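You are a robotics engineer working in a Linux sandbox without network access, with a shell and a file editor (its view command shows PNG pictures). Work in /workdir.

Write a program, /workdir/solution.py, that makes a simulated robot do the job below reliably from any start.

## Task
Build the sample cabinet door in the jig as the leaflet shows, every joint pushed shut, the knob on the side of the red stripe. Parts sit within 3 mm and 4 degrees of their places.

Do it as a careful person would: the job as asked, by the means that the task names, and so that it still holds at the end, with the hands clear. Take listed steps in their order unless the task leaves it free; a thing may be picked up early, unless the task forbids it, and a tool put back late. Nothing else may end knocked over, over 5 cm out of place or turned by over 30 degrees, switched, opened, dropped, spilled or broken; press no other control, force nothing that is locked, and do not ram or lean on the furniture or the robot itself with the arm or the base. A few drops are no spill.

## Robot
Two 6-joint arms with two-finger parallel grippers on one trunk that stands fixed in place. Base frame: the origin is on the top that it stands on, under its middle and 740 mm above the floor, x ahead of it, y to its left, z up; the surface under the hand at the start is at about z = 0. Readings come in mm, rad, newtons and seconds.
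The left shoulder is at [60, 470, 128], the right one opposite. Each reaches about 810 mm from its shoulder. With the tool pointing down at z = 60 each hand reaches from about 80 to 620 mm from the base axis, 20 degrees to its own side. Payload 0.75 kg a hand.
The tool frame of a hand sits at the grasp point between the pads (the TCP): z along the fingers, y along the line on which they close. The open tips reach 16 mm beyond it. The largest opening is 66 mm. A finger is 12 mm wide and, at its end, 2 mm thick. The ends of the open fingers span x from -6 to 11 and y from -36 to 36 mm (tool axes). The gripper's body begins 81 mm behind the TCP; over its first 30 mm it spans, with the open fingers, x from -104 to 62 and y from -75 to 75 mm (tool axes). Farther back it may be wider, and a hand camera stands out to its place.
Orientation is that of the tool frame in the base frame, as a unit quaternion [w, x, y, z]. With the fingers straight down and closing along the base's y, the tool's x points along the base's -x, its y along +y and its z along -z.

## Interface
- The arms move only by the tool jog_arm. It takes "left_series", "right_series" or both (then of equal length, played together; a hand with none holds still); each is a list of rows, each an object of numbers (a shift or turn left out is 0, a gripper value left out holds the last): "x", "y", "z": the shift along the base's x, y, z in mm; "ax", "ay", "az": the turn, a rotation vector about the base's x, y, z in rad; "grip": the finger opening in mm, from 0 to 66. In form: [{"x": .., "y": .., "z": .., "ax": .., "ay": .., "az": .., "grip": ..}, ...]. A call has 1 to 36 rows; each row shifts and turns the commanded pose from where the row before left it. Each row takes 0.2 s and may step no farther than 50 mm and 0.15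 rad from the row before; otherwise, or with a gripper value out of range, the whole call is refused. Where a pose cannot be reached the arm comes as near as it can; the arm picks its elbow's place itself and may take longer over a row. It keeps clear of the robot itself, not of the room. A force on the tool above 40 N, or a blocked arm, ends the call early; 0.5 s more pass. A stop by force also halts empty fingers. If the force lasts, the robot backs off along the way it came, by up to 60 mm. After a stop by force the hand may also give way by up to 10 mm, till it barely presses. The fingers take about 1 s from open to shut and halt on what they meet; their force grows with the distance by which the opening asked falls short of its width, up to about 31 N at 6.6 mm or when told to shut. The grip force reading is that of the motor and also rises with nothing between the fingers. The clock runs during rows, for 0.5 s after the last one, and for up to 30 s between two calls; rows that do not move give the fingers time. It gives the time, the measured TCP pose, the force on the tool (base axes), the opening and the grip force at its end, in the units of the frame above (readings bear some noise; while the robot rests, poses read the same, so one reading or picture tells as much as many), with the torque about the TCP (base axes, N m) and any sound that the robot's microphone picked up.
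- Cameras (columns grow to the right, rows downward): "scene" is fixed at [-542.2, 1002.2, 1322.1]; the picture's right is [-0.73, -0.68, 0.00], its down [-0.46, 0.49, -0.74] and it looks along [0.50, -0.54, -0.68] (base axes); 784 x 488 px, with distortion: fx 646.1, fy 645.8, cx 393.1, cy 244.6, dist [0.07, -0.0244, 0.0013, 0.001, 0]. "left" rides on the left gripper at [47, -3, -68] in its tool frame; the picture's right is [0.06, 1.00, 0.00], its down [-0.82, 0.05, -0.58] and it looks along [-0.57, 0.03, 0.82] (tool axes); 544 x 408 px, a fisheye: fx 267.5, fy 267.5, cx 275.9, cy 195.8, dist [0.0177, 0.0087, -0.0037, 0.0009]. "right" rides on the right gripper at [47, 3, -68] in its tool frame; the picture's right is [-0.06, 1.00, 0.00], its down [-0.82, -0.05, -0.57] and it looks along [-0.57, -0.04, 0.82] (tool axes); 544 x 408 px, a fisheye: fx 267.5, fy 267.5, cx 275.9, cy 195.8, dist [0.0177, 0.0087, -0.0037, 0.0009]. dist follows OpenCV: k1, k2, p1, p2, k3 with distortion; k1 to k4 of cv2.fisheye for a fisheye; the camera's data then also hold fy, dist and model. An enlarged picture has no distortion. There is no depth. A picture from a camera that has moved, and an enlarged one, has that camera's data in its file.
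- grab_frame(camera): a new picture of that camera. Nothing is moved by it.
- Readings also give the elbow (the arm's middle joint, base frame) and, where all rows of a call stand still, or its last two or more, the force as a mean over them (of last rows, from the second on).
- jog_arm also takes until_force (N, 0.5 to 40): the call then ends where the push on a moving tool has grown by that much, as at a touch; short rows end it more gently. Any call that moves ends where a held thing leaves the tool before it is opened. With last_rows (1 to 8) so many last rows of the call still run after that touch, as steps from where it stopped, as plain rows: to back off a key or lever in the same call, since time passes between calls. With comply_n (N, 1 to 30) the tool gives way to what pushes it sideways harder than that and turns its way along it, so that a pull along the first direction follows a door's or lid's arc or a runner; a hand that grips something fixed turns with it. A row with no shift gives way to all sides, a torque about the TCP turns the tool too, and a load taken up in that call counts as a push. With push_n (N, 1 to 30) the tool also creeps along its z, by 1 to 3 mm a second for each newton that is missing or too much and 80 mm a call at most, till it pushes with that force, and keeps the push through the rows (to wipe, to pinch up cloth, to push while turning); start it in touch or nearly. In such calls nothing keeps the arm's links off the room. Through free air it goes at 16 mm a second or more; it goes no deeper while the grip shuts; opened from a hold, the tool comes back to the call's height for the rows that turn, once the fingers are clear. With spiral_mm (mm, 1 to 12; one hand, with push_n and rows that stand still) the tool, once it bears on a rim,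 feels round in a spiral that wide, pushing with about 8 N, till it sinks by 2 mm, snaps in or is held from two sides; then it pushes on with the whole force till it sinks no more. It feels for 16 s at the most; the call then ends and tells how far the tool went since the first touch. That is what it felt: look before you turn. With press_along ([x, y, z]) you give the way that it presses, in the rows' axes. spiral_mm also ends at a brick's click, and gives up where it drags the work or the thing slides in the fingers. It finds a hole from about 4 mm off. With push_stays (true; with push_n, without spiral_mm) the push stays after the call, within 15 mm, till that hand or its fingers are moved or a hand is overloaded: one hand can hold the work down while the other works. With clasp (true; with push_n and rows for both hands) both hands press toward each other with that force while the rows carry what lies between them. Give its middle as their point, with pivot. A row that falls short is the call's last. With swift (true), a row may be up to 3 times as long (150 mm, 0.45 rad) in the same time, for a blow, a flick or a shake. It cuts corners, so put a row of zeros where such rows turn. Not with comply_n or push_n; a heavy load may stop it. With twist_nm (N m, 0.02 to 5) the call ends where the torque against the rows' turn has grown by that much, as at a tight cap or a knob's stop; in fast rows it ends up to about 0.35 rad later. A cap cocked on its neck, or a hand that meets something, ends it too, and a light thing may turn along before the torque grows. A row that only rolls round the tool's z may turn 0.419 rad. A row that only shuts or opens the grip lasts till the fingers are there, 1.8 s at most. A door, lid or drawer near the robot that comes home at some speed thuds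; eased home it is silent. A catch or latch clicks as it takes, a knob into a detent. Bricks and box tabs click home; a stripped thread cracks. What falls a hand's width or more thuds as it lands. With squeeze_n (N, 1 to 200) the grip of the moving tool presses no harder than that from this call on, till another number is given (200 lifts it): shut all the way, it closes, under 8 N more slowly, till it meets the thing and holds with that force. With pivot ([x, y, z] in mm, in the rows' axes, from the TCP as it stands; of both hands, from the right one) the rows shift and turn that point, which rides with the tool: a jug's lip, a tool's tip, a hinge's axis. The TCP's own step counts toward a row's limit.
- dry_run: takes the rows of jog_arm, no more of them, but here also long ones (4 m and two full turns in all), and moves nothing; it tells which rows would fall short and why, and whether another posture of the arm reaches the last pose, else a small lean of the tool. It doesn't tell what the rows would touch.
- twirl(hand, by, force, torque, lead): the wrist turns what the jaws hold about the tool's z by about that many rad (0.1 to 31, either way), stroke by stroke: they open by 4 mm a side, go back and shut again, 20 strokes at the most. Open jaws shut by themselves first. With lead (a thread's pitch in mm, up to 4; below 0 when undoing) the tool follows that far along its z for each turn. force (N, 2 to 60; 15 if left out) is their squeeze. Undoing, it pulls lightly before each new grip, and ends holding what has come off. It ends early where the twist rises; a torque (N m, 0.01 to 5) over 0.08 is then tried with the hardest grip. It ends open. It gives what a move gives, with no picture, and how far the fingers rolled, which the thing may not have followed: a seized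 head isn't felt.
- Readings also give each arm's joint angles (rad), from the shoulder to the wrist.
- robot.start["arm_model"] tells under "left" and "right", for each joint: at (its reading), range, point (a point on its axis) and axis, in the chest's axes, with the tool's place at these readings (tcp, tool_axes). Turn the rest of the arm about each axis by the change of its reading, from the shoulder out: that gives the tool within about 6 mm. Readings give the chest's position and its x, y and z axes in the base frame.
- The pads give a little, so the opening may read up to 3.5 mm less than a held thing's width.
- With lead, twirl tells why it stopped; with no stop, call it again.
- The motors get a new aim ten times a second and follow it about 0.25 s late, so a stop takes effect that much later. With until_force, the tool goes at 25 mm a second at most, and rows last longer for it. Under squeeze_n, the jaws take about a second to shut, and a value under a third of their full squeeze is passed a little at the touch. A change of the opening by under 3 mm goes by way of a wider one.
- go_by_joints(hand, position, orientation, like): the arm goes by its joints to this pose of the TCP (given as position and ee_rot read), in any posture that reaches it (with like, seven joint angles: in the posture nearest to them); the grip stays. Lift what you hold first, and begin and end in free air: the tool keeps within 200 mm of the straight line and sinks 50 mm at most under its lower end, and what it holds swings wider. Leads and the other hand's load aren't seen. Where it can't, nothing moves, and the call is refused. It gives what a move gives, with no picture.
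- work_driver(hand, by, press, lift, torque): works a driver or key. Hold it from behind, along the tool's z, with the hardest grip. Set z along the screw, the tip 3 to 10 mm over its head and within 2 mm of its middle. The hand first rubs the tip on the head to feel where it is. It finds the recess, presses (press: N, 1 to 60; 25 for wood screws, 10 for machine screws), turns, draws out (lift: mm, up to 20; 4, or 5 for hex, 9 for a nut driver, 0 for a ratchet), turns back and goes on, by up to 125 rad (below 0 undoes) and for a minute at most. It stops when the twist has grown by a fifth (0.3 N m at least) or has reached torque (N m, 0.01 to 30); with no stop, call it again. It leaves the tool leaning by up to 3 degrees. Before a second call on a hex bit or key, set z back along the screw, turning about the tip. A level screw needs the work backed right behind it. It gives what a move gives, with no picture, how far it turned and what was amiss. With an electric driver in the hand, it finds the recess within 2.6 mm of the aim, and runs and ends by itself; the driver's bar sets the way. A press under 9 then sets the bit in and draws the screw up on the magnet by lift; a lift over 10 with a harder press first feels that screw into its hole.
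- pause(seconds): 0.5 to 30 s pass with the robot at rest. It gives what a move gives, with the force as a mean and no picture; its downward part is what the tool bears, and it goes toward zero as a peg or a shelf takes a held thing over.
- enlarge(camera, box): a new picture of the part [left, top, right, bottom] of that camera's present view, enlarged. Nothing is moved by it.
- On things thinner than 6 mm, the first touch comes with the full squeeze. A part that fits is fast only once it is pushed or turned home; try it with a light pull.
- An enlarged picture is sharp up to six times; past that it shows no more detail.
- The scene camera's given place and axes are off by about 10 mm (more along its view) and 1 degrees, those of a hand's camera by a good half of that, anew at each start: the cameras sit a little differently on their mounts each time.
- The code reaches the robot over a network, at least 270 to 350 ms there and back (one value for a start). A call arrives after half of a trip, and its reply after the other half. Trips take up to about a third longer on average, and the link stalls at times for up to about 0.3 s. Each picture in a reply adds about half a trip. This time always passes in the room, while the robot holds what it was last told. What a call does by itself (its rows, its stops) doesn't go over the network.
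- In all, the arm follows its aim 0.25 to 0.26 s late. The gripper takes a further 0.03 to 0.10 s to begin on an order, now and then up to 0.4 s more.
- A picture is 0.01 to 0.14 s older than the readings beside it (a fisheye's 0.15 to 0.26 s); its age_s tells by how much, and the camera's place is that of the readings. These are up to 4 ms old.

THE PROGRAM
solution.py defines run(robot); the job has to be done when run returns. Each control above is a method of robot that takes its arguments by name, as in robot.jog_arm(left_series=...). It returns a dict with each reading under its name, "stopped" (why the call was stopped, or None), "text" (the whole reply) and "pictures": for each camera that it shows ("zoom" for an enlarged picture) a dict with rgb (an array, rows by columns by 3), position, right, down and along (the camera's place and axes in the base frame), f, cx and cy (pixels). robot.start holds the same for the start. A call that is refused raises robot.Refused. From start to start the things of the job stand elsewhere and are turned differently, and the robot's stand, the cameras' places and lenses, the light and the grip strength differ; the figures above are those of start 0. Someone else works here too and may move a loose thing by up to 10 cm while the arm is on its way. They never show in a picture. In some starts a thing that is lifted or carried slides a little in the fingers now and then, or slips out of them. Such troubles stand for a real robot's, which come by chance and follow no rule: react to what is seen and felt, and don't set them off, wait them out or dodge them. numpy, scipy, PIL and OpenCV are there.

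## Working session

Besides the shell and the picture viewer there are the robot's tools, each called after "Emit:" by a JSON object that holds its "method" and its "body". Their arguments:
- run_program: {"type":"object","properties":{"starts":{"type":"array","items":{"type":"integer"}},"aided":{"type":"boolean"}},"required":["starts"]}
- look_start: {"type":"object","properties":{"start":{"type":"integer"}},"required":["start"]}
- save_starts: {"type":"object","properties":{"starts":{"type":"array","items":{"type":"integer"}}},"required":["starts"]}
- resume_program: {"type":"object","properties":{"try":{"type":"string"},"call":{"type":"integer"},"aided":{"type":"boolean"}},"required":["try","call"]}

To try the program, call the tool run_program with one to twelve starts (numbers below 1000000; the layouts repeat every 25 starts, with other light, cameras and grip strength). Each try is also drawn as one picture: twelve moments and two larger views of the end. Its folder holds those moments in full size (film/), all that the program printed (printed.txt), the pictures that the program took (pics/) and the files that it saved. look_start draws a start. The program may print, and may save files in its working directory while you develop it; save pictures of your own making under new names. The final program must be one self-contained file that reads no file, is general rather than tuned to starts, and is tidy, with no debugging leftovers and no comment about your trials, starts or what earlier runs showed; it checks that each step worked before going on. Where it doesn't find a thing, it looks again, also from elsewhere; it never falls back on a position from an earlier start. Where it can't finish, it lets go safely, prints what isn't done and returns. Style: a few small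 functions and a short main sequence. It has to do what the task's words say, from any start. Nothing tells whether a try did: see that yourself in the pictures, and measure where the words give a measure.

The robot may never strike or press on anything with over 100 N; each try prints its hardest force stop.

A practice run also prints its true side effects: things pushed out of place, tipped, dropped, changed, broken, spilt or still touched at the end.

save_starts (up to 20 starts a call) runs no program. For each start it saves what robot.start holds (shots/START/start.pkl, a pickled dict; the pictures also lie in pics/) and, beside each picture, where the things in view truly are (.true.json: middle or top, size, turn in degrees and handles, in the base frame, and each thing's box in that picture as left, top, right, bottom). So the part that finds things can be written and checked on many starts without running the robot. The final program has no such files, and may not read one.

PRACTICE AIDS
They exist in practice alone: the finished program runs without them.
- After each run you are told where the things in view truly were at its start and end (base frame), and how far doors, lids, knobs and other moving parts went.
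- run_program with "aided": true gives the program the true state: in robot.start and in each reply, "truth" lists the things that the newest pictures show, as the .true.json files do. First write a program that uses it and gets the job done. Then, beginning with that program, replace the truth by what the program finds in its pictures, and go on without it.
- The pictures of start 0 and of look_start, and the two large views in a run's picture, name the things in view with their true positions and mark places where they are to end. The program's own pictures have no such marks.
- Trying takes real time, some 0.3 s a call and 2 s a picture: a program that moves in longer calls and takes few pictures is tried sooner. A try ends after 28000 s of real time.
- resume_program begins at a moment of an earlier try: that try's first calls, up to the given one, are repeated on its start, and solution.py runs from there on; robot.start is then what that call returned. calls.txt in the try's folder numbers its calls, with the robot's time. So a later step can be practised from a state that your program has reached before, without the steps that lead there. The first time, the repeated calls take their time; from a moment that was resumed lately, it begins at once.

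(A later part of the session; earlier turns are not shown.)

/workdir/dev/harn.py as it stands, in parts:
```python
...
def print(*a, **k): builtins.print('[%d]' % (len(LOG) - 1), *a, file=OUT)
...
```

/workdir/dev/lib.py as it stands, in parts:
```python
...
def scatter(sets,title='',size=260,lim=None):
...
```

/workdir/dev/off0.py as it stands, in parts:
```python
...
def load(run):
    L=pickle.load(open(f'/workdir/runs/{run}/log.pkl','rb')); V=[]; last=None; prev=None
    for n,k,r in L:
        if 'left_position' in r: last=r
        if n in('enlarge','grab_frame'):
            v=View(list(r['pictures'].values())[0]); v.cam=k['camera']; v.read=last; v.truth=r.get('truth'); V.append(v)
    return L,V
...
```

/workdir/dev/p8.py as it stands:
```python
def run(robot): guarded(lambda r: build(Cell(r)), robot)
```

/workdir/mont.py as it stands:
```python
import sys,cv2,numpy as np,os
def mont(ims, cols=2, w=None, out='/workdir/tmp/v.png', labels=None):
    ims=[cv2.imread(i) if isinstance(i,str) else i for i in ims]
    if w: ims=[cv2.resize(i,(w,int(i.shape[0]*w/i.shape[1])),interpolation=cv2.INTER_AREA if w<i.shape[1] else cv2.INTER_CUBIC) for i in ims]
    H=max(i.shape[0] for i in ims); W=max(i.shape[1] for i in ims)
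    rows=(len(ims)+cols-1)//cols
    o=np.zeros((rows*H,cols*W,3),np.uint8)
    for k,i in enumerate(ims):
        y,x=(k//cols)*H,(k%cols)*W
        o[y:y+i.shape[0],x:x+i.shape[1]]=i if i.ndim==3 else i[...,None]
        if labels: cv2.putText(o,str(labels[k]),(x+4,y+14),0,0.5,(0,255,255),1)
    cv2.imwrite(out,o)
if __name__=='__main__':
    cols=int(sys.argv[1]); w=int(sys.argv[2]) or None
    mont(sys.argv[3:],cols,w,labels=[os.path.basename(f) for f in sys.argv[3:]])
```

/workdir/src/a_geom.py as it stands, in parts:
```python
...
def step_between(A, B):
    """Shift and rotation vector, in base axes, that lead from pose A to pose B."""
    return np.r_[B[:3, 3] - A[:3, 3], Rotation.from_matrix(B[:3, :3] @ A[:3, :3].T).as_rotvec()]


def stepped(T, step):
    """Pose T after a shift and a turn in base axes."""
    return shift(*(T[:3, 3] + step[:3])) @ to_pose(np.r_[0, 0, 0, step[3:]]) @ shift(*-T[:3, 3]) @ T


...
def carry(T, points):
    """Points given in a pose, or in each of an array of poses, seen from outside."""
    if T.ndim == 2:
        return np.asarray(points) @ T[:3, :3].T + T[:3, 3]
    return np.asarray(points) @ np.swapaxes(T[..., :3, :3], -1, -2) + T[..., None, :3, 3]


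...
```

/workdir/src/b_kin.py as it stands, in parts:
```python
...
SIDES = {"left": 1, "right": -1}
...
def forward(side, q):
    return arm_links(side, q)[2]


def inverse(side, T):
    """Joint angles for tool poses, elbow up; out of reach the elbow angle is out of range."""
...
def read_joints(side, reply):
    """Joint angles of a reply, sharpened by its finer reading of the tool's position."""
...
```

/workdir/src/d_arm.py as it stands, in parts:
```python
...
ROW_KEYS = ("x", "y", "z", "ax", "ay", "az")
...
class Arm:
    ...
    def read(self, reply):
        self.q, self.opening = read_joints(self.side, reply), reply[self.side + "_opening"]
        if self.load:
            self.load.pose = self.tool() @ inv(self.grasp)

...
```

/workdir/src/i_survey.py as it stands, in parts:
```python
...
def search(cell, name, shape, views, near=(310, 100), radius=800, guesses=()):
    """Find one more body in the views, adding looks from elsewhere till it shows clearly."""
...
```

```bash
cd /workdir && python - <<'E'
import pickle,re,collections
L=pickle.load(open('runs/016_start101/log.pkl','rb'))
print(L[532][2]['text']); print([k for k in L[532][2]])
C=collections.Counter()
for s in range(100,112):
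    L=pickle.load(open(f'runs/016_start{s}/log.pkl','rb'))
    for i,(n,k,r) in enumerate(L):
        if n=='jog_arm':
            for line in r['text'].split('\n'):
                if not re.match(r'(time_s|left_|right_|chest|(left|right) joints allow)',line):
                    C[re.sub(r'[-\d.]+','#',line)[:260]]+=1
                    if 'short' in line or 'reach' in line: print(s,i,line[:200])
for k,v in C.most_common(): print(v,k)
E
```

```text
time_s: 1174.5
left_position: [483.1, 156.3, 264.5]
left_ee_rot: [-0.014, 0.505, 0.729, -0.461]
left_force: [1.8, -1.1, -5.6]
left_moment: [-0.22, -0.02, 0.21]
left_opening: 66.0
left_finger_force: 0.0
left_joint angles: [0.337, 0.935, 0.0, 0.222, 1.07, 2.042, -0.38]
left_elbow: [319.2, 375.7, 256.4]
left hand out of reach, approached as far as the arm can: row 8 (row 8: the arm is stretched; short by 21.0 mm and 0.035 rad)
right_position: [299.9, -397.8, 380.1]
right_ee_rot: [0.246, -0.148, 0.957, 0.045]
right_force: [1.5, -0.6, 2.0]
right_moment: [-0.01, 0.1, -0.01]
right_opening: 66.0
right_finger_force: 0.0
right_joint angles: [0.269, -0.565, 0.0, 1.644, 0.031, 1.559, -0.031]
right_elbow: [-45.0, -500.8, 413.6]
left joints allow a turn about the tool's z of: [2.618, -3.491]
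chest position: [0.0, 0.2, 128.0]
chest axes: [[1.0, 0.0, 0.0], [0.0, 1.0, 0.0], [0.0, 0.0, 1.0]]
['stopped', 'text', 'time_s', 'left_position', 'left_ee_rot', 'left_force', 'left_moment', 'left_opening', 'left_finger_force', 'left_joint angles', 'left_elbow', 'left hand out of reach, approached as far as the arm can', 'right_position', 'right_ee_rot', 'right_force', 'right_moment', 'right_opening', 'right_finger_force', 'right_joint angles', 'right_elbow', "left joints allow a turn about the tool's z of", 'chest position', 'chest axes', 'truth', 'pictures']
100 406 right hand out of reach, approached as far as the arm can: row 7 (row 7: the arm is stretched; short by 24.0 mm and 0.07 rad)
100 436 right hand out of reach, approached as far as the arm can: row 13 (row 13: the arm is stretched; short by 4.0 mm and 0.07 rad)
100 469 right hand out of reach, approached as far as the arm can: row 12 (row 12: the arm is stretched; short by 9.0 mm and 0.0 rad)
100 470 right hand out of reach, approached as far as the arm can: row 1 (row 1: the arm is stretched; short by 15.0 mm and 0.122 rad)
100 478 right hand out of reach, approached as far as the arm can: row 13 (row 13: the arm is stretched; short by 12.0 mm and 0.017 rad)
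100 479 right hand out of reach, approached as far as the arm can: row 1 (row 1: the arm is stretched; short by 6.0 mm and 0.017 rad)
100 480 right hand out of reach, approached as far as the arm can: row 1 (row 1: the arm is stretched; short by 9.0 mm and 0.105 rad)
100 641 right hand out of reach, approached as far as the arm can: row 21 (row 21: the arm is stretched; short by 15.0 mm and 0.122 rad)
100 642 right hand out of reach, approached as far as the arm can: row 15 (row 15: the arm is stretched; short by 28.0 mm and 0.052 rad)
100 777 right hand out of reach, approached as far as the arm can: row 10 (row 10: the arm is stretched; short by 30.0 mm and 0.07 rad)
101 346 left hand out of reach, approached as far as the arm can: row 15 (row 15: the arm is stretched; short by 5.0 mm and 0.035 rad)
101 532 left hand out of reach, approached as far as the arm can: row 8 (row 8: the arm is stretched; short by 21.0 mm and 0.035 rad)
101 537 left hand out of reach, approached as far as the arm can: row 11 (row 11: the arm would meet the robot's body; short by 4.0 mm and 0.017 rad)
101 541 left hand out of reach, approached as far as the arm can: row 14 (row 14: joint 5 at its end (1 is at the shoulder); short by 9.0 mm and 0.017 rad)
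102 263 right hand out of reach, approached as far as the arm can: row 12 (row 12: the arm is stretched; short by 5.0 mm and 0.017 rad)
102 290 right hand out of reach, approached as far as the arm can: row 23 (row 23: the arm is stretched; short by 10.0 mm and 0.07 rad)
102 291 right hand out of reach, approached as far as the arm can: row 2 (row 2: the arm is stretched; short by 8.0 mm and 0.035 rad)
102 470 left hand out of reach, approached as far as the arm can: row 6 (row 6: the arm is stretched; short by 25.0 mm and 0.052 rad)
102 631 left hand out of reach, approached as far as the arm can: row 19 (row 19: the arm is stretched; short by 20.0 mm and 0.052 rad)
103 52 left hand out of reach, approached as far as the arm can: row 23 (row 23: the arm is stretched; short by 6.0 mm and 0.052 rad)
103 405 right hand out of reach, approached as far as the arm can: row 9 (row 9: the arm is stretched; short by 13.0 mm and 0.035 rad)
103 406 right hand out of reach, approached as far as the arm can: row 2 (row 2: the arm is stretched; short by 5.0 mm and 0.087 rad)
103 407 right hand out of reach, approached as far as the arm can: row 1 (row 1: the arm is stretched; short by 8.0 mm and 0.087 rad)
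103 588 left hand out of reach, approached as far as the arm can: row 8 (row 8: the arm is stretched; short by 34.0 mm and 0.087 rad)
103 733 left hand out of reach, approached as far as the arm can: row 6 (row 6: the arm is stretched; short by 14.0 mm and 0.017 rad)
103 928 left hand out of reach, approached as far as the arm can: row 6 (row 6: the arm is stretched; short by 7.0 mm and 0.052 rad)
103 952 left hand out of reach, approached as far as the arm can: row 5 (row 5: the arm is stretched; short by 13.0 mm and 0.017 rad)
103 953 left hand out of reach, approached as far as the arm can: row 4 (row 4: the arm is stretched; short by 3.0 mm and 0.087 rad)
103 954 left hand out of reach, approached as far as the arm can: row 1 (row 1: the arm is stretched; short by 8.0 mm and 0.087 rad)
103 1051 left hand out of reach, approached as far as the arm can: row 5 (row 5: the arm is stretched; short by 7.0 mm and 0.0 rad)
103 1141 right hand out of reach, approached as far as the arm can: row 7 (row 7: joint 5 at its end (1 is at the shoulder); short by 7.0 mm and 0.105 rad)
104 90 left hand out of reach, approached as far as the arm can: row 9 (row 9: the arm is stretched; short by 10.0 mm and 0.0 rad)
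105 399 left hand out of reach, approached as far as the arm can: row 9 (row 9: the arm is stretched; short by 18.0 mm and 0.052 rad)
105 400 left hand out of reach, approached as far as the arm can: row 3 (row 3: the arm is stretched; short by 7.0 mm and 0.087 rad)
105 401 left hand out of reach, approached as far as the arm can: row 1 (row 1: the arm is stretched; short by 7.0 mm and 0.105 rad)
105 720 left hand out of reach, approached as far as the arm can: row 11 (row 11: the arm can't take that pose from this posture; short by 29.0 mm and 0.105 rad)
105 722 left hand out of reach, approached as far as the arm can: row 12 (row 12: joint 5 at its end (1 is at the shoulder); short by 12.0 mm and 0.087 rad)
105 723 left hand out of reach, approached as far as the arm can: row 1 (row 1: joint 5 at its end (1 is at the shoulder); short by 10.0 mm and 0.087 rad)
106 54 left hand out of reach, approached as far as the arm can: row 16 (row 16: the arm is stretched; short by 7.0 mm and 0.035 rad)
106 188 left hand out of reach, approached as far as the arm can: row 2 (row 2: the arm is stretched; short by 26.0 mm and 0.017 rad)
106 215 left hand out of reach, approached as far as the arm can: row 24 (row 24: the arm is stretched; short by 10.0 mm and 0.052 rad)
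106 221 right hand out of reach, approached as far as the arm can: row 2 (row 2: the arm is stretched; short by 13.0 mm and 0.017 rad)
106 236 right hand out of reach, approached as far as the arm can: row 8 (row 8: the arm is stretched; short by 7.0 mm and 0.0 rad)
106 425 right hand out of reach, approached as far as the arm can: row 19 (row 19: the arm is stretched; short by 22.0 mm and 0.052 rad)
106 427 right hand out of reach, approached as far as the arm can: row 17 (row 17: the arm is stretched; short by 11.0 mm and 0.122 rad)
106 428 right hand out of reach, approached as far as the arm can: row 1 (row 1: the arm is stretched; short by 1.0 mm and 0.087 rad)
106 520 right hand out of reach, approached as far as the arm can: row 21 (row 21: the arm is stretched; short by 17.0 mm and 0.07 rad)
107 134 left hand out of reach, approached as far as the arm can: row 20 (row 20: joint 5 at its end (1 is at the shoulder); short by 8.0 mm and 0.017 rad)
107 395 left hand out of reach, approached as far as the arm can: row 1 (row 1: the arm is stretched; short by 31.0 mm and 0.122 rad)
107 491 left hand out of reach, approached as far as the arm can: row 8 (row 8: the arm is stretched; short by 29.0 mm and 0.07 rad)
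107 493 left hand out of reach, approached as far as the arm can: row 22 (row 22: the arm would meet the robot's body; short by 16.0 mm and 0.0 rad)
107 498 left hand out of reach, approached as far as the arm can: row 3 (row 3: the arm would meet the robot's body; short by 8.0 mm and 0.0 rad)
107 503 left hand out of reach, approached as far as the arm can: row 1 (row 1: the arm would meet the robot's body; short by 9.0 mm and 0.017 rad)
107 508 left hand out of reach, approached as far as the arm can: row 1 (row 1: the arm would meet the robot's body; short by 14.0 mm and 0.017 rad)
107 513 left hand out of reach, approached as far as the arm can: row 1 (row 1: the arm would meet the robot's body; short by 15.0 mm and 0.017 rad)
107 518 left hand out of reach, approached as far as the arm can: row 1 (row 1: the arm would meet the robot's body; short by 15.0 mm and 0.017 rad)
107 523 left hand out of reach, approached as far as the arm can: row 1 (row 1: the arm would meet the robot's body; short by 13.0 mm and 0.017 rad)
108 520 left hand out of reach, approached as far as the arm can: row 9 (row 9: the arm is stretched; short by 11.0 mm and 0.017 rad)
108 557 left hand out of reach, approached as far as the arm can: row 1 (row 1: the arm is stretched; short by 9.0 mm and 0.035 rad)
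108 646 left hand out of reach, approached as far as the arm can: row 11 (row 11: the arm is stretched; short by 8.0 mm and 0.07 rad)
108 672 right hand out of reach, approached as far as the arm can: row 20 (row 20: the arm is stretched; short by 3.0 mm and 0.0 rad)
109 56 left hand out of reach, approached as far as the arm can: row 8 (row 8: the arm is stretched; short by 42.0 mm and 0.105 rad)
110 388 left hand out of reach, approached as far as the arm can: row 9 (row 9: the arm is stretched; short by 28.0 mm and 0.087 rad)
110 521 right hand out of reach, approached as far as the arm can: row 7 (row 7: the arm is stretched; short by 11.0 mm and 0.017 rad)
110 522 right hand out of reach, approached as far as the arm can: row 1 (row 1: the arm is stretched; short by 8.0 mm and 0.105 rad)
110 876 right hand out of reach, approached as far as the arm can: row 12 (row 12: the arm is stretched; short by 20.0 mm and 0.052 rad)
110 877 right hand out of reach, approached as far as the arm can: row 6 (row 6: the arm is stretched; short by 5.0 mm and 0.035 rad)
111 238 left hand out of reach, approached as far as the arm can: row 13 (row 13: the arm is stretched; short by 12.0 mm and 0.017 rad)
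111 519 left hand out of reach, approached as far as the arm can: row 7 (row 7: the arm is stretched; short by 11.0 mm and 0.017 rad)
111 1021 right hand out of reach, approached as far as the arm can: row 13 (row 13: the arm is stretched; short by 7.0 mm and 0.035 rad)
2154 stops so far: #, the hardest at # N
28 right hand out of reach, approached as far as the arm can: row # (row #: the arm is stretched; short by # mm and # rad)
28 left hand out of reach, approached as far as the arm can: row # (row #: the arm is stretched; short by # mm and # rad)
8 left hand out of reach, approached as far as the arm can: row # (row #: the arm would meet the robot's body; short by # mm and # rad)
4 the left wrist leant on something, up to # N
4 left hand out of reach, approached as far as the arm can: row # (row #: joint # at its end (# is at the shoulder); short by # mm and # rad)
3 stopped in row # (left hand): the force on the tool passed its limit at # N (the readings are from after the stop); the commanded pose is now the measured one
1 right hand out of reach, approached as far as the arm can: row # (row #: joint # at its end (# is at the shoulder); short by # mm and # rad)
1 left hand out of reach, approached as far as the arm can: row # (row #: the arm can't take that pose from this posture; short by # mm and # rad)
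```

```bash
cd /workdir && cat > tmp/t55.py <<'E'
exec(open('/workdir/dev/lib.py').read())
import re
for s in range(100,112):
    L=pickle.load(open(f'runs/016_start{s}/log.pkl','rb')); last={h:L[0][2] for h in SIDES}; prev=-9
    for i,(n,k,r) in enumerate(L):
        if n!='jog_arm': continue
        for h in SIDES:
            m=r.get(h+' hand out of reach, approached as far as the arm can')
            if m and i>prev+1:
                row=int(re.search(r'row (\d+)',m)[1]); q0=read_joints(h,last[h]); P=forward(h,q0); Q=[]
                for x in k[h+'_series']: P=stepped(P,np.array([x.get(a,0) for a in ROW_KEYS])); Q.append(inverse(h,P))
                q=read_joints(h,r); print(s,i,h[0],row,len(Q),'dt',round(r['time_s']-last[h]['time_s'],1),m.split(': ')[1][:22],'plan',Q[row-1][[1,2,4]],'min',np.min(Q,0)[2].round(2),'got',q[[1,2,4]],forward(h,q)[:3,3].round(),'miss',round(norm(forward(h,q)[:3,3]-P[:3,3])))
            if m: prev=i
            last[h]=r
        if 'leant' in r['text']: print(s,i,[l for l in r['text'].split('\n') if 'leant' in l])
E
python tmp/t55.py | cut -c1-170
```

```text
100 406 r 7 20 dt 3.5 the arm is stretched;  plan [0.74 0.39 1.46] min 0.38 got [0.84 0.27 1.5 ] [382.  61. 307.] miss 84
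100 436 r 13 19 dt 3.5 the arm is stretched;  plan [0.94 0.32 1.52] min 0.31 got [0.98 0.23 1.56] [403.  57. 234.] miss 42
100 469 r 12 35 dt 4.9 the arm is stretched;  plan [0.28 0.58 1.84] min 0.56 got [0.47 0.25 1.93] [308. -98. 472.] miss 256
100 478 r 13 28 dt 5.0 the arm is stretched;  plan [0.36 0.5  1.76] min 0.35 got [0.52 0.26 1.82] [209. -10. 459.] miss 365
100 641 r 21 29 dt 6.3 the arm is stretched;  plan [0.67 0.56 1.12] min 0.54 got [0.89 0.24 1.26] [354. 132. 297.] miss 170
100 777 r 10 26 dt 4.0 the arm is stretched;  plan [0.7  0.42 1.95] min 0.37 got [0.83 0.29 1.95] [366. -61. 361.] miss 147
101 346 l 15 22 dt 3.9 the arm is stretched;  plan [0.97 0.35 1.71] min 0.32 got [1.01 0.27 1.73] [402. -21. 203.] miss 35
101 532 l 8 26 dt 3.8 the arm is stretched;  plan [0.8  0.38 2.02] min 0.34 got [0.93 0.22 2.04] [483. 156. 264.] miss 130
101 537 l 11 11 dt 3.1 the arm would meet the plan [0.63 1.84 1.51] min 1.83 got [0.62 1.85 1.52] [185.  45.  78.] miss 9
101 537 ['the left wrist leant on something, up to 6 N']
101 538 ['the left wrist leant on something, up to 6 N']
101 539 ['the left wrist leant on something, up to 5 N']
101 540 ['the left wrist leant on something, up to 6 N']
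101 541 l 14 31 dt 3.7 joint 5 at its end (1  plan [-0.27  0.68  2.18] min 0.59 got [-0.24  0.63  2.2 ] [247. 387. 541.] miss 174
102 263 r 12 28 dt 4.9 the arm is stretched;  plan [0.61 0.37 1.79] min 0.35 got [0.67 0.28 1.81] [ 434. -108.  396.] miss 123
102 290 r 23 24 dt 5.5 the arm is stretched;  plan [0.52 0.38 1.65] min 0.32 got [0.6  0.24 1.72] [317.   4. 402.] miss 19
102 470 l 6 24 dt 3.4 the arm is stretched;  plan [0.92 0.37 1.91] min 0.34 got [1.03 0.29 1.92] [407.  34. 225.] miss 196
102 631 l 19 24 dt 4.6 the arm is stretched;  plan [0.67 0.2  1.96] min 0.2 got [0.61 0.25 1.94] [317.  27. 356.] miss 90
103 52 l 23 27 dt 6.1 the arm is stretched;  plan [0.88 0.49 1.57] min 0.47 got [0.97 0.3  1.71] [436.   2. 144.] miss 12
103 405 r 9 26 dt 3.9 the arm is stretched;  plan [0.67 0.45 1.73] min 0.44 got [0.81 0.25 1.76] [423. -55. 363.] miss 53
103 588 l 8 25 dt 3.8 the arm is stretched;  plan [0.81 0.36 1.79] min 0.34 got [0.95 0.26 1.87] [403.  29. 272.] miss 171
103 733 l 6 22 dt 3.2 the arm is stretched;  plan [0.92 0.4  1.92] min 0.34 got [1.01 0.29 1.92] [407.  38. 237.] miss 188
103 928 l 6 33 dt 2.0 the arm is stretched;  plan [0.85 0.2  1.74] min 0.2 got [0.81 0.28 1.71] [452.  43. 305.] miss 149
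103 952 l 5 26 dt 3.4 the arm is stretched;  plan [0.83 0.41 1.8 ] min 0.34 got [0.93 0.27 1.82] [430.  33. 250.] miss 26
103 1051 l 5 27 dt 3.0 the arm is stretched;  plan [1.01 0.35 1.93] min 0.35 got [1.06 0.24 1.94] [409.  38. 222.] miss 128
103 1141 r 7 18 dt 2.2 joint 5 at its end (1  plan [0.98 0.2  2.24] min 0.2 got [0.93 0.29 2.19] [ 426. -123.  171.] miss 58
104 90 l 9 17 dt 2.8 the arm is stretched;  plan [0.81 0.36 1.95] min 0.33 got [0.82 0.31 1.96] [276. -27. 218.] miss 108
105 399 l 9 29 dt 3.9 the arm is stretched;  plan [0.76 0.35 1.96] min 0.34 got [0.86 0.22 1.96] [386.  67. 343.] miss 110
105 720 l 11 22 dt 3.2 the arm can't take tha plan [-0.6   1.15  1.89] min 1.01 got [-0.67  1.11  1.89] [181. 415. 533.] miss 194
105 722 l 12 26 dt 3.4 joint 5 at its end (1  plan [-0.63  1.11  2.65] min 1.11 got [-0.64  1.1   2.16] [180. 367. 551.] miss 75
106 54 l 16 21 dt 4.7 the arm is stretched;  plan [0.88 0.45 1.7 ] min 0.42 got [0.96 0.26 1.85] [401.   4. 154.] miss 28
106 188 l 2 27 dt 2.0 the arm is stretched;  plan [0.9  0.27 1.97] min 0.24 got [0.98 0.25 1.92] [622. 453. 150.] miss 359
106 215 l 24 30 dt 6.0 the arm is stretched;  plan [0.51 0.54 1.72] min 0.49 got [0.68 0.23 1.89] [561. 274. 323.] miss 194
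106 221 r 2 19 dt 1.3 the arm is stretched;  plan [0.93 0.2  2.06] min 0.2 got [0.92 0.22 2.05] [337. -25. 267.] miss 2
106 236 r 8 11 dt 2.4 the arm is stretched;  plan [0.87 0.26 2.01] min 0.24 got [0.91 0.21 2.01] [343. -20. 275.] miss 11
106 425 r 19 29 dt 6.1 the arm is stretched;  plan [0.27 0.61 1.64] min 0.35 got [0.51 0.26 1.55] [ 238. -121.  639.] miss 344
106 427 r 17 28 dt 4.3 the arm is stretched;  plan [1.   0.2  1.08] min 0.2 got [0.95 0.32 1.01] [448. 125. 274.] miss 68
106 520 r 21 30 dt 6.1 the arm is stretched;  plan [0.49 0.45 1.49] min 0.43 got [0.66 0.21 1.64] [248.  77. 363.] miss 43
107 134 l 20 31 dt 4.9 joint 5 at its end (1  plan [-0.25  0.72  2.12] min 0.72 got [-0.15  0.55  2.2 ] [283. 404. 540.] miss 166
107 395 l 1 21 dt 1.2 the arm is stretched;  plan [0.57 0.2  1.9 ] min 0.2 got [0.55 0.23 1.84] [407.  87. 396.] miss 295
107 491 l 8 27 dt 4.1 the arm is stretched;  plan [0.81 0.41 2.  ] min 0.38 got [0.99 0.23 2.01] [433.  88. 261.] miss 110
107 493 l 22 26 dt 5.3 the arm would meet the plan [0.99 1.08 1.74] min 0.61 got [1.24 0.05 1.93] [255. -58. 208.] miss 153
107 498 l 3 11 dt 1.5 the arm would meet the plan [1.13 0.2  1.95] min 0.2 got [1.24 0.04 1.93] [255. -58. 208.] miss 63
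107 503 l 1 11 dt 1.1 the arm would meet the plan [1.14 0.21 1.92] min 0.2 got [1.24 0.05 1.93] [254. -58. 208.] miss 63
107 508 l 1 11 dt 1.1 the arm would meet the plan [1.14 0.21 1.92] min 0.2 got [1.24 0.05 1.93] [254. -58. 208.] miss 63
107 513 l 1 11 dt 1.2 the arm would meet the plan [1.14 0.21 1.92] min 0.2 got [1.24 0.05 1.93] [254. -58. 207.] miss 63
107 518 l 1 11 dt 1.3 the arm would meet the plan [1.14 0.21 1.92] min 0.2 got [1.24 0.05 1.93] [254. -58. 207.] miss 63
107 523 l 1 11 dt 1.3 the arm would meet the plan [1.14 0.21 1.92] min 0.2 got [1.24 0.05 1.93] [254. -58. 207.] miss 63
108 520 l 9 25 dt 4.2 the arm is stretched;  plan [0.63 0.45 1.87] min 0.43 got [0.81 0.2  1.92] [433. 105. 357.] miss 157
108 557 l 1 29 dt 1.0 the arm is stretched;  plan [0.69 0.2  1.98] min 0.2 got [0.67 0.22 1.96] [270.  25. 393.] miss 284
108 646 l 11 29 dt 3.1 the arm is stretched;  plan [0.69 0.34 1.86] min 0.2 got [0.73 0.26 1.87] [338.  21. 357.] miss 209
108 672 r 20 25 dt 5.0 the arm is stretched;  plan [0.47 0.42 1.82] min 0.42 got [0.56 0.25 1.91] [314. -33. 382.] miss 37
109 56 l 8 24 dt 3.4 the arm is stretched;  plan [0.58 0.35 1.88] min 0.32 got [0.7  0.26 1.91] [479. 137. 302.] miss 283
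110 388 l 9 25 dt 4.3 the arm is stretched;  plan [0.74 0.38 1.69] min 0.34 got [0.87 0.2  1.75] [526. 142. 327.] miss 165
110 521 r 7 30 dt 3.7 the arm is stretched;  plan [0.73 0.41 1.76] min 0.41 got [0.83 0.27 1.8 ] [369.   4. 294.] miss 90
110 876 r 12 30 dt 4.5 the arm is stretched;  plan [0.67 0.45 1.91] min 0.4 got [0.8  0.28 1.95] [ 519. -212.  313.] miss 43
111 238 l 13 28 dt 4.9 the arm is stretched;  plan [0.4  0.52 1.74] min 0.48 got [0.59 0.22 1.72] [285.  86. 545.] miss 44
111 519 l 7 25 dt 3.5 the arm is stretched;  plan [0.88 0.37 2.02] min 0.34 got [0.97 0.25 2.03] [443. 106. 264.] miss 223
111 1021 r 13 20 dt 3.4 the arm is stretched;  plan [0.49 0.2  1.87] min 0.2 got [0.42 0.31 1.84] [210. -10. 437.] miss 89
```

```bash
cd /workdir && cat > tmp/t56.py <<'E'
exec(open('/workdir/dev/lib.py').read())
def levers(side,q):
    P=carry(forward(side,np.vstack([q,q+1e-4*np.eye(6)])),[[0,0,-100]])[:,0,Z]; return (P[0]-P[1:])/1e-4
D={}
for s in range(100,112):
    L=pickle.load(open(f'runs/016_start{s}/log.pkl','rb'))
    for h in SIDES:
        q0=read_joints(h,L[0][2]); R=[]; rowsum=[]
        for i,(n,k,r) in enumerate(L):
            if n!='jog_arm' or not k.get(h+'_series'): continue
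            if r['stopped'] or 'out of reach' in r['text']: break
            rows=k[h+'_series']; rowsum+=[np.array([x.get(a,0) for a in ROW_KEYS]) for x in rows]
            if len(rows)>3 and not any(abs(rowsum[-2])>1e-6) and r[h+'_opening']>60:
                q=read_joints(h,r)
                if q[2]>.7: R.append((np.sum([x[:3] for x in rowsum],0),functools.reduce(stepped,rowsum,np.eye(4))[:3,:3],q,len(rowsum)))
        D[s,h]=q0,R
def resid(c,c0):
    out=[]
    for (s,h),(q0,R) in D.items():
        P0=forward(h,q0+c0*levers(h,q0)); 
        for d,Rm,q,n in R:
            P=P0.copy(); P[:3,3]+=d; P[:3,:3]=Rm@P0[:3,:3]; out.append(np.r_[inverse(h,P)-q,levers(h,q),s,n])
    return np.array(out)
c=np.array([0,-48,-16,-64,-32,0])/1e6; c0=c.copy()
for k in (0,1,1.5,2):
  for it in range(3):
    O=resid(c,k*c); c=np.array([0]+[O[:,j]@O[:,6+j]/(O[:,6+j]@O[:,6+j]) for j in range(1,5)]+[0])
  print(k,(c*1e6).round(),((O[:,:6]-c*O[:,6:12]).std(0)*1000).round(1),(O[:,:6].std(0)*1000).round(1),((O[:,:6]-c*O[:,6:12]).mean(0)*1000).round(1),len(O))
O=resid(c,c)
mont([scatter([(O[O[:,12]==s,6+j],O[O[:,12]==s,j]*1000) for s in range(100,112)],str(j),380) for j in range(1,5)]+[scatter([(O[O[:,12]==s,13],O[O[:,12]==s,j]*1000) for s in range(100,112)],'n '+str(j),380) for j in (0,5)],3)
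E
python tmp/t56.py
```

```text
0 [   0.  -34.   55. -124. -213.    0.] [14.1 13.4 19.9 20.2 20.9 21.2] [14.1 13.6 20.2 20.9 21.  21.2] [  2.2  -0.4  -0.3  -2.9 -12.9   2.3] 920
1 [   0. -100.   37.  -54.  112.    0.] [15.5  9.5 22.9  9.6 13.9 16. ] [15.5 15.2 22.6  9.9 14.1 16. ] [-0.3  0.2  0.6 -0.2  4.   0.4] 920
1.5 [   0.   48. -904.   24. 1299.    0.] [109.5 128.1 192.1 186.1 189.6 250. ] [109.5 127.1 193.3 186.1 187.1 250. ] [-13.9   8.8  -1.2  14.9 115.3 -17.1] 920
2 [    0.   746. -2447.  4590.  -809.     0.] [ 379.3  352.5  616.7 1244.5  635.  1521.1] [ 379.3  322.3  603.1 1259.4  637.6 1521.1] [ -25.1   53.5  -16.9  115.4  135.8 -104.3] 920
```

View /workdir/tmp/v.png

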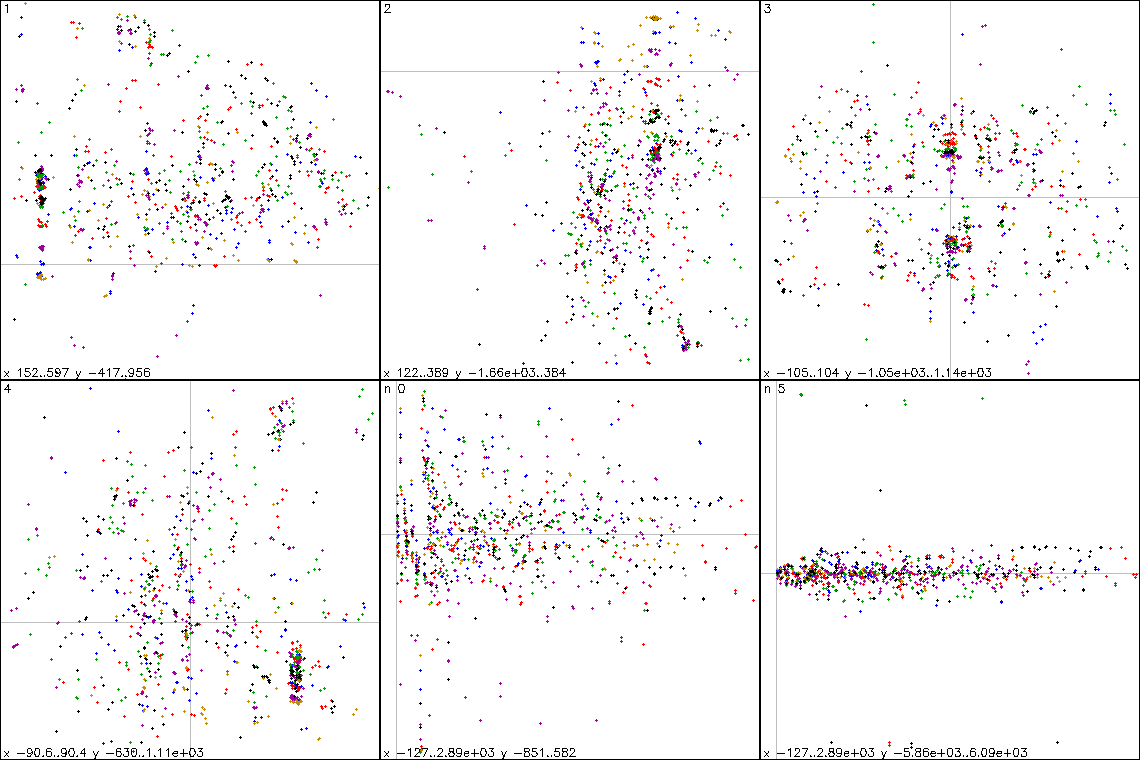

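```bash
cd /workdir && cat > tmp/t57.py <<'E'
exec(open('/workdir/dev/lib.py').read())
from scipy.optimize import least_squares
def levers(side,q):
    P=carry(forward(side,np.vstack([q,q+1e-4*np.eye(6)])),[[0,0,-100]])[:,0,Z]; return (P[0]-P[1:])/1e-4
def data(s,h):
    L=pickle.load(open(f'runs/016_start{s}/log.pkl','rb')); q0=read_joints(h,L[0][2]); R=[]; rs=[]
    for i,(n,k,r) in enumerate(L):
        if n!='jog_arm' or not k.get(h+'_series'): continue
        if r['stopped'] or h+' hand out of reach' in r['text']: break
        rows=k[h+'_series']; rs+=[np.array([x.get(a,0) for a in ROW_KEYS]) for x in rows]
        if len(rows)>3 and not any(abs(rs[-2])>1e-6):
            q=read_joints(h,r)
            if q[2]>.7: R.append((len(rs),q,i))
    return q0,np.array(rs),R
c=np.array([0,-48,-16,-64,-32,0])/1e6; ims=[]
for s,h in ((104,'right'),(109,'right'),(100,'left')):
    q0,rs,R=data(s,h); N=[n-1 for n,q,i in R]; Q=np.array([q for n,q,i in R]); C=forward(h,Q+c*np.array([levers(h,q) for q in Q]))
    for dm,dr in ((1e-6,1e-9),(.1,.001),(.5,.005),(1,.01)):
        r=np.c_[np.rint(rs[:,:3]/dm)*dm,np.rint(rs[:,3:]/dr)*dr]; Ps=np.array(list(itertools.accumulate(r,stepped,initial=forward(h,q0)))[1:])[N]
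        E=np.array([step_between(a,b) for a,b in zip(Ps,C)]); Et=np.array([p[:3,:3].T@e[3:] for p,e in zip(Ps,E)])*1000
        print(s,h,len(R),dm,dr,E[:,:3].std(0).round(1),Et.std(0).round(1),E[:,:3].mean(0).round(1),Et.mean(0).round())
        if dm<.01: I=[i for n,q,i in R]; ims+=[scatter([(I,E[:,j]) for j in range(3)],'pos',500),scatter([(I,Et[:,j]) for j in range(3)],'rot',500)]
mont(ims[::2]+ims[1::2],3)
E
python tmp/t57.py
```

```text
104 right 59 1e-06 1e-09 [1.1 1.1 1.8] [3.1 3.4 2.9] [ 1.6 -0.4  6.1] [ -1. -17.   2.]
104 right 59 0.1 0.001 [0.7 0.6 1.5] [6.6 4.2 4.7] [-0.1 -0.3  4.9] [  2. -22.   5.]
104 right 59 0.5 0.005 [ 6.6  2.7 11.7] [13.6 22.2 25.9] [ 7.1  3.  16.6] [ -7. -16.  14.]
104 right 59 1 0.01 [ 4.7  6.  35. ] [45.7 36.1 34.5] [ -3.3 -13.2 -26.2] [-116. -106.   27.]
109 right 77 1e-06 1e-09 [1.1 0.7 1.3] [2.4 3.4 2.6] [-0.  -1.7 11.9] [-21. -13.  -1.]
109 right 77 0.1 0.001 [0.6 0.5 1.2] [5.4 5.4 7.2] [-1.3 -1.6 12. ] [-16. -15.   8.]
109 right 77 0.5 0.005 [5.3 9.4 6.6] [34.6 13.  14.4] [-9.4  5.2 13.9] [ 10. -19. -14.]
109 right 77 1 0.01 [ 5.3 12.8 14.7] [64.1 33.1 24.1] [ -8.7 -11.2   6.3] [-94.  -8.  30.]
100 left 83 1e-06 1e-09 [1.6 1.1 1.6] [3.2 4.2 2.8] [ 0.3 -1.1  5.8] [  3. -19.   2.]
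100 left 83 0.1 0.001 [0.8 0.9 1.4] [ 4.8  6.1 21. ] [-0.7  0.3  6.4] [  3. -16.  16.]
100 left 83 0.5 0.005 [ 3.   3.4 11.2] [35.8 12.9 20.8] [2.2 3.3 1.2] [ -9. -14.  14.]
100 left 83 1 0.01 [ 3.7  7.3 28.6] [51.1 35.9 37.8] [ -9.4  -5.6 -20.1] [ 43. -42.  77.]
```

View /workdir/tmp/v.png

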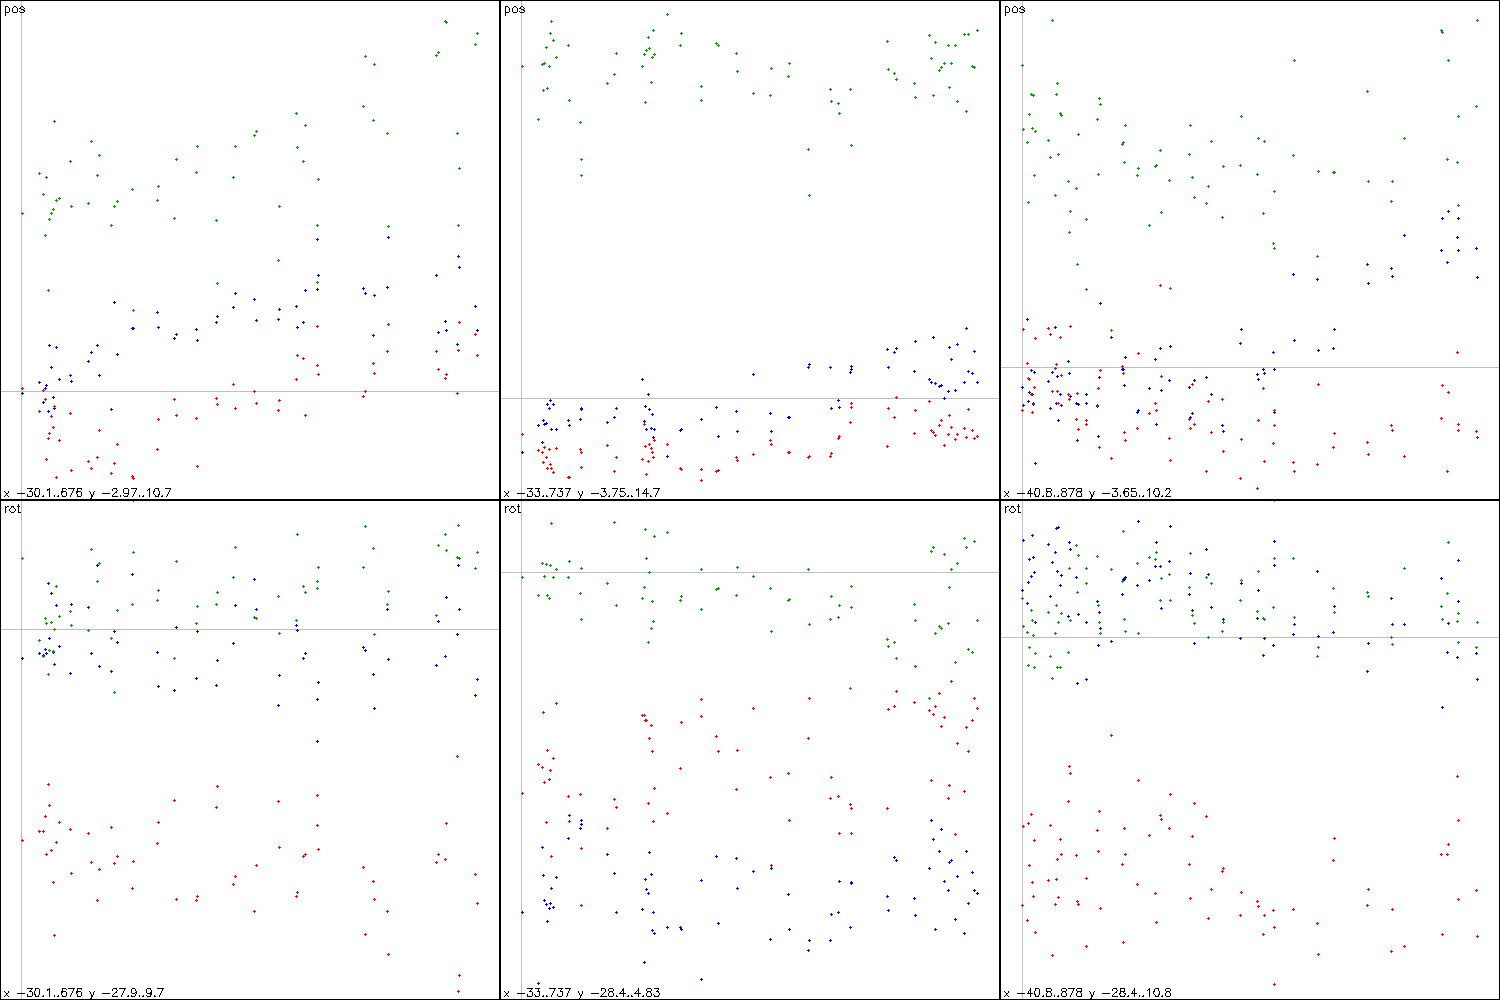

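```bash
cd /workdir && cat mk.sh && wc -l src/*.py dev/harn.py dev/p8.py
```

```text
#!/bin/bash
cd /workdir; cat "$@" > solution.py
   86 src/a_geom.py
   67 src/b_kin.py
  134 src/c_shapes.py
  163 src/d_arm.py
  176 src/e_view.py
   92 src/f_calib.py
  154 src/g_find.py
  141 src/h_cell.py
  166 src/i_survey.py
  137 src/j_plan.py
  206 src/k_skills.py
  135 src/l_main.py
   51 dev/harn.py
    1 dev/p8.py
 1709 total
```

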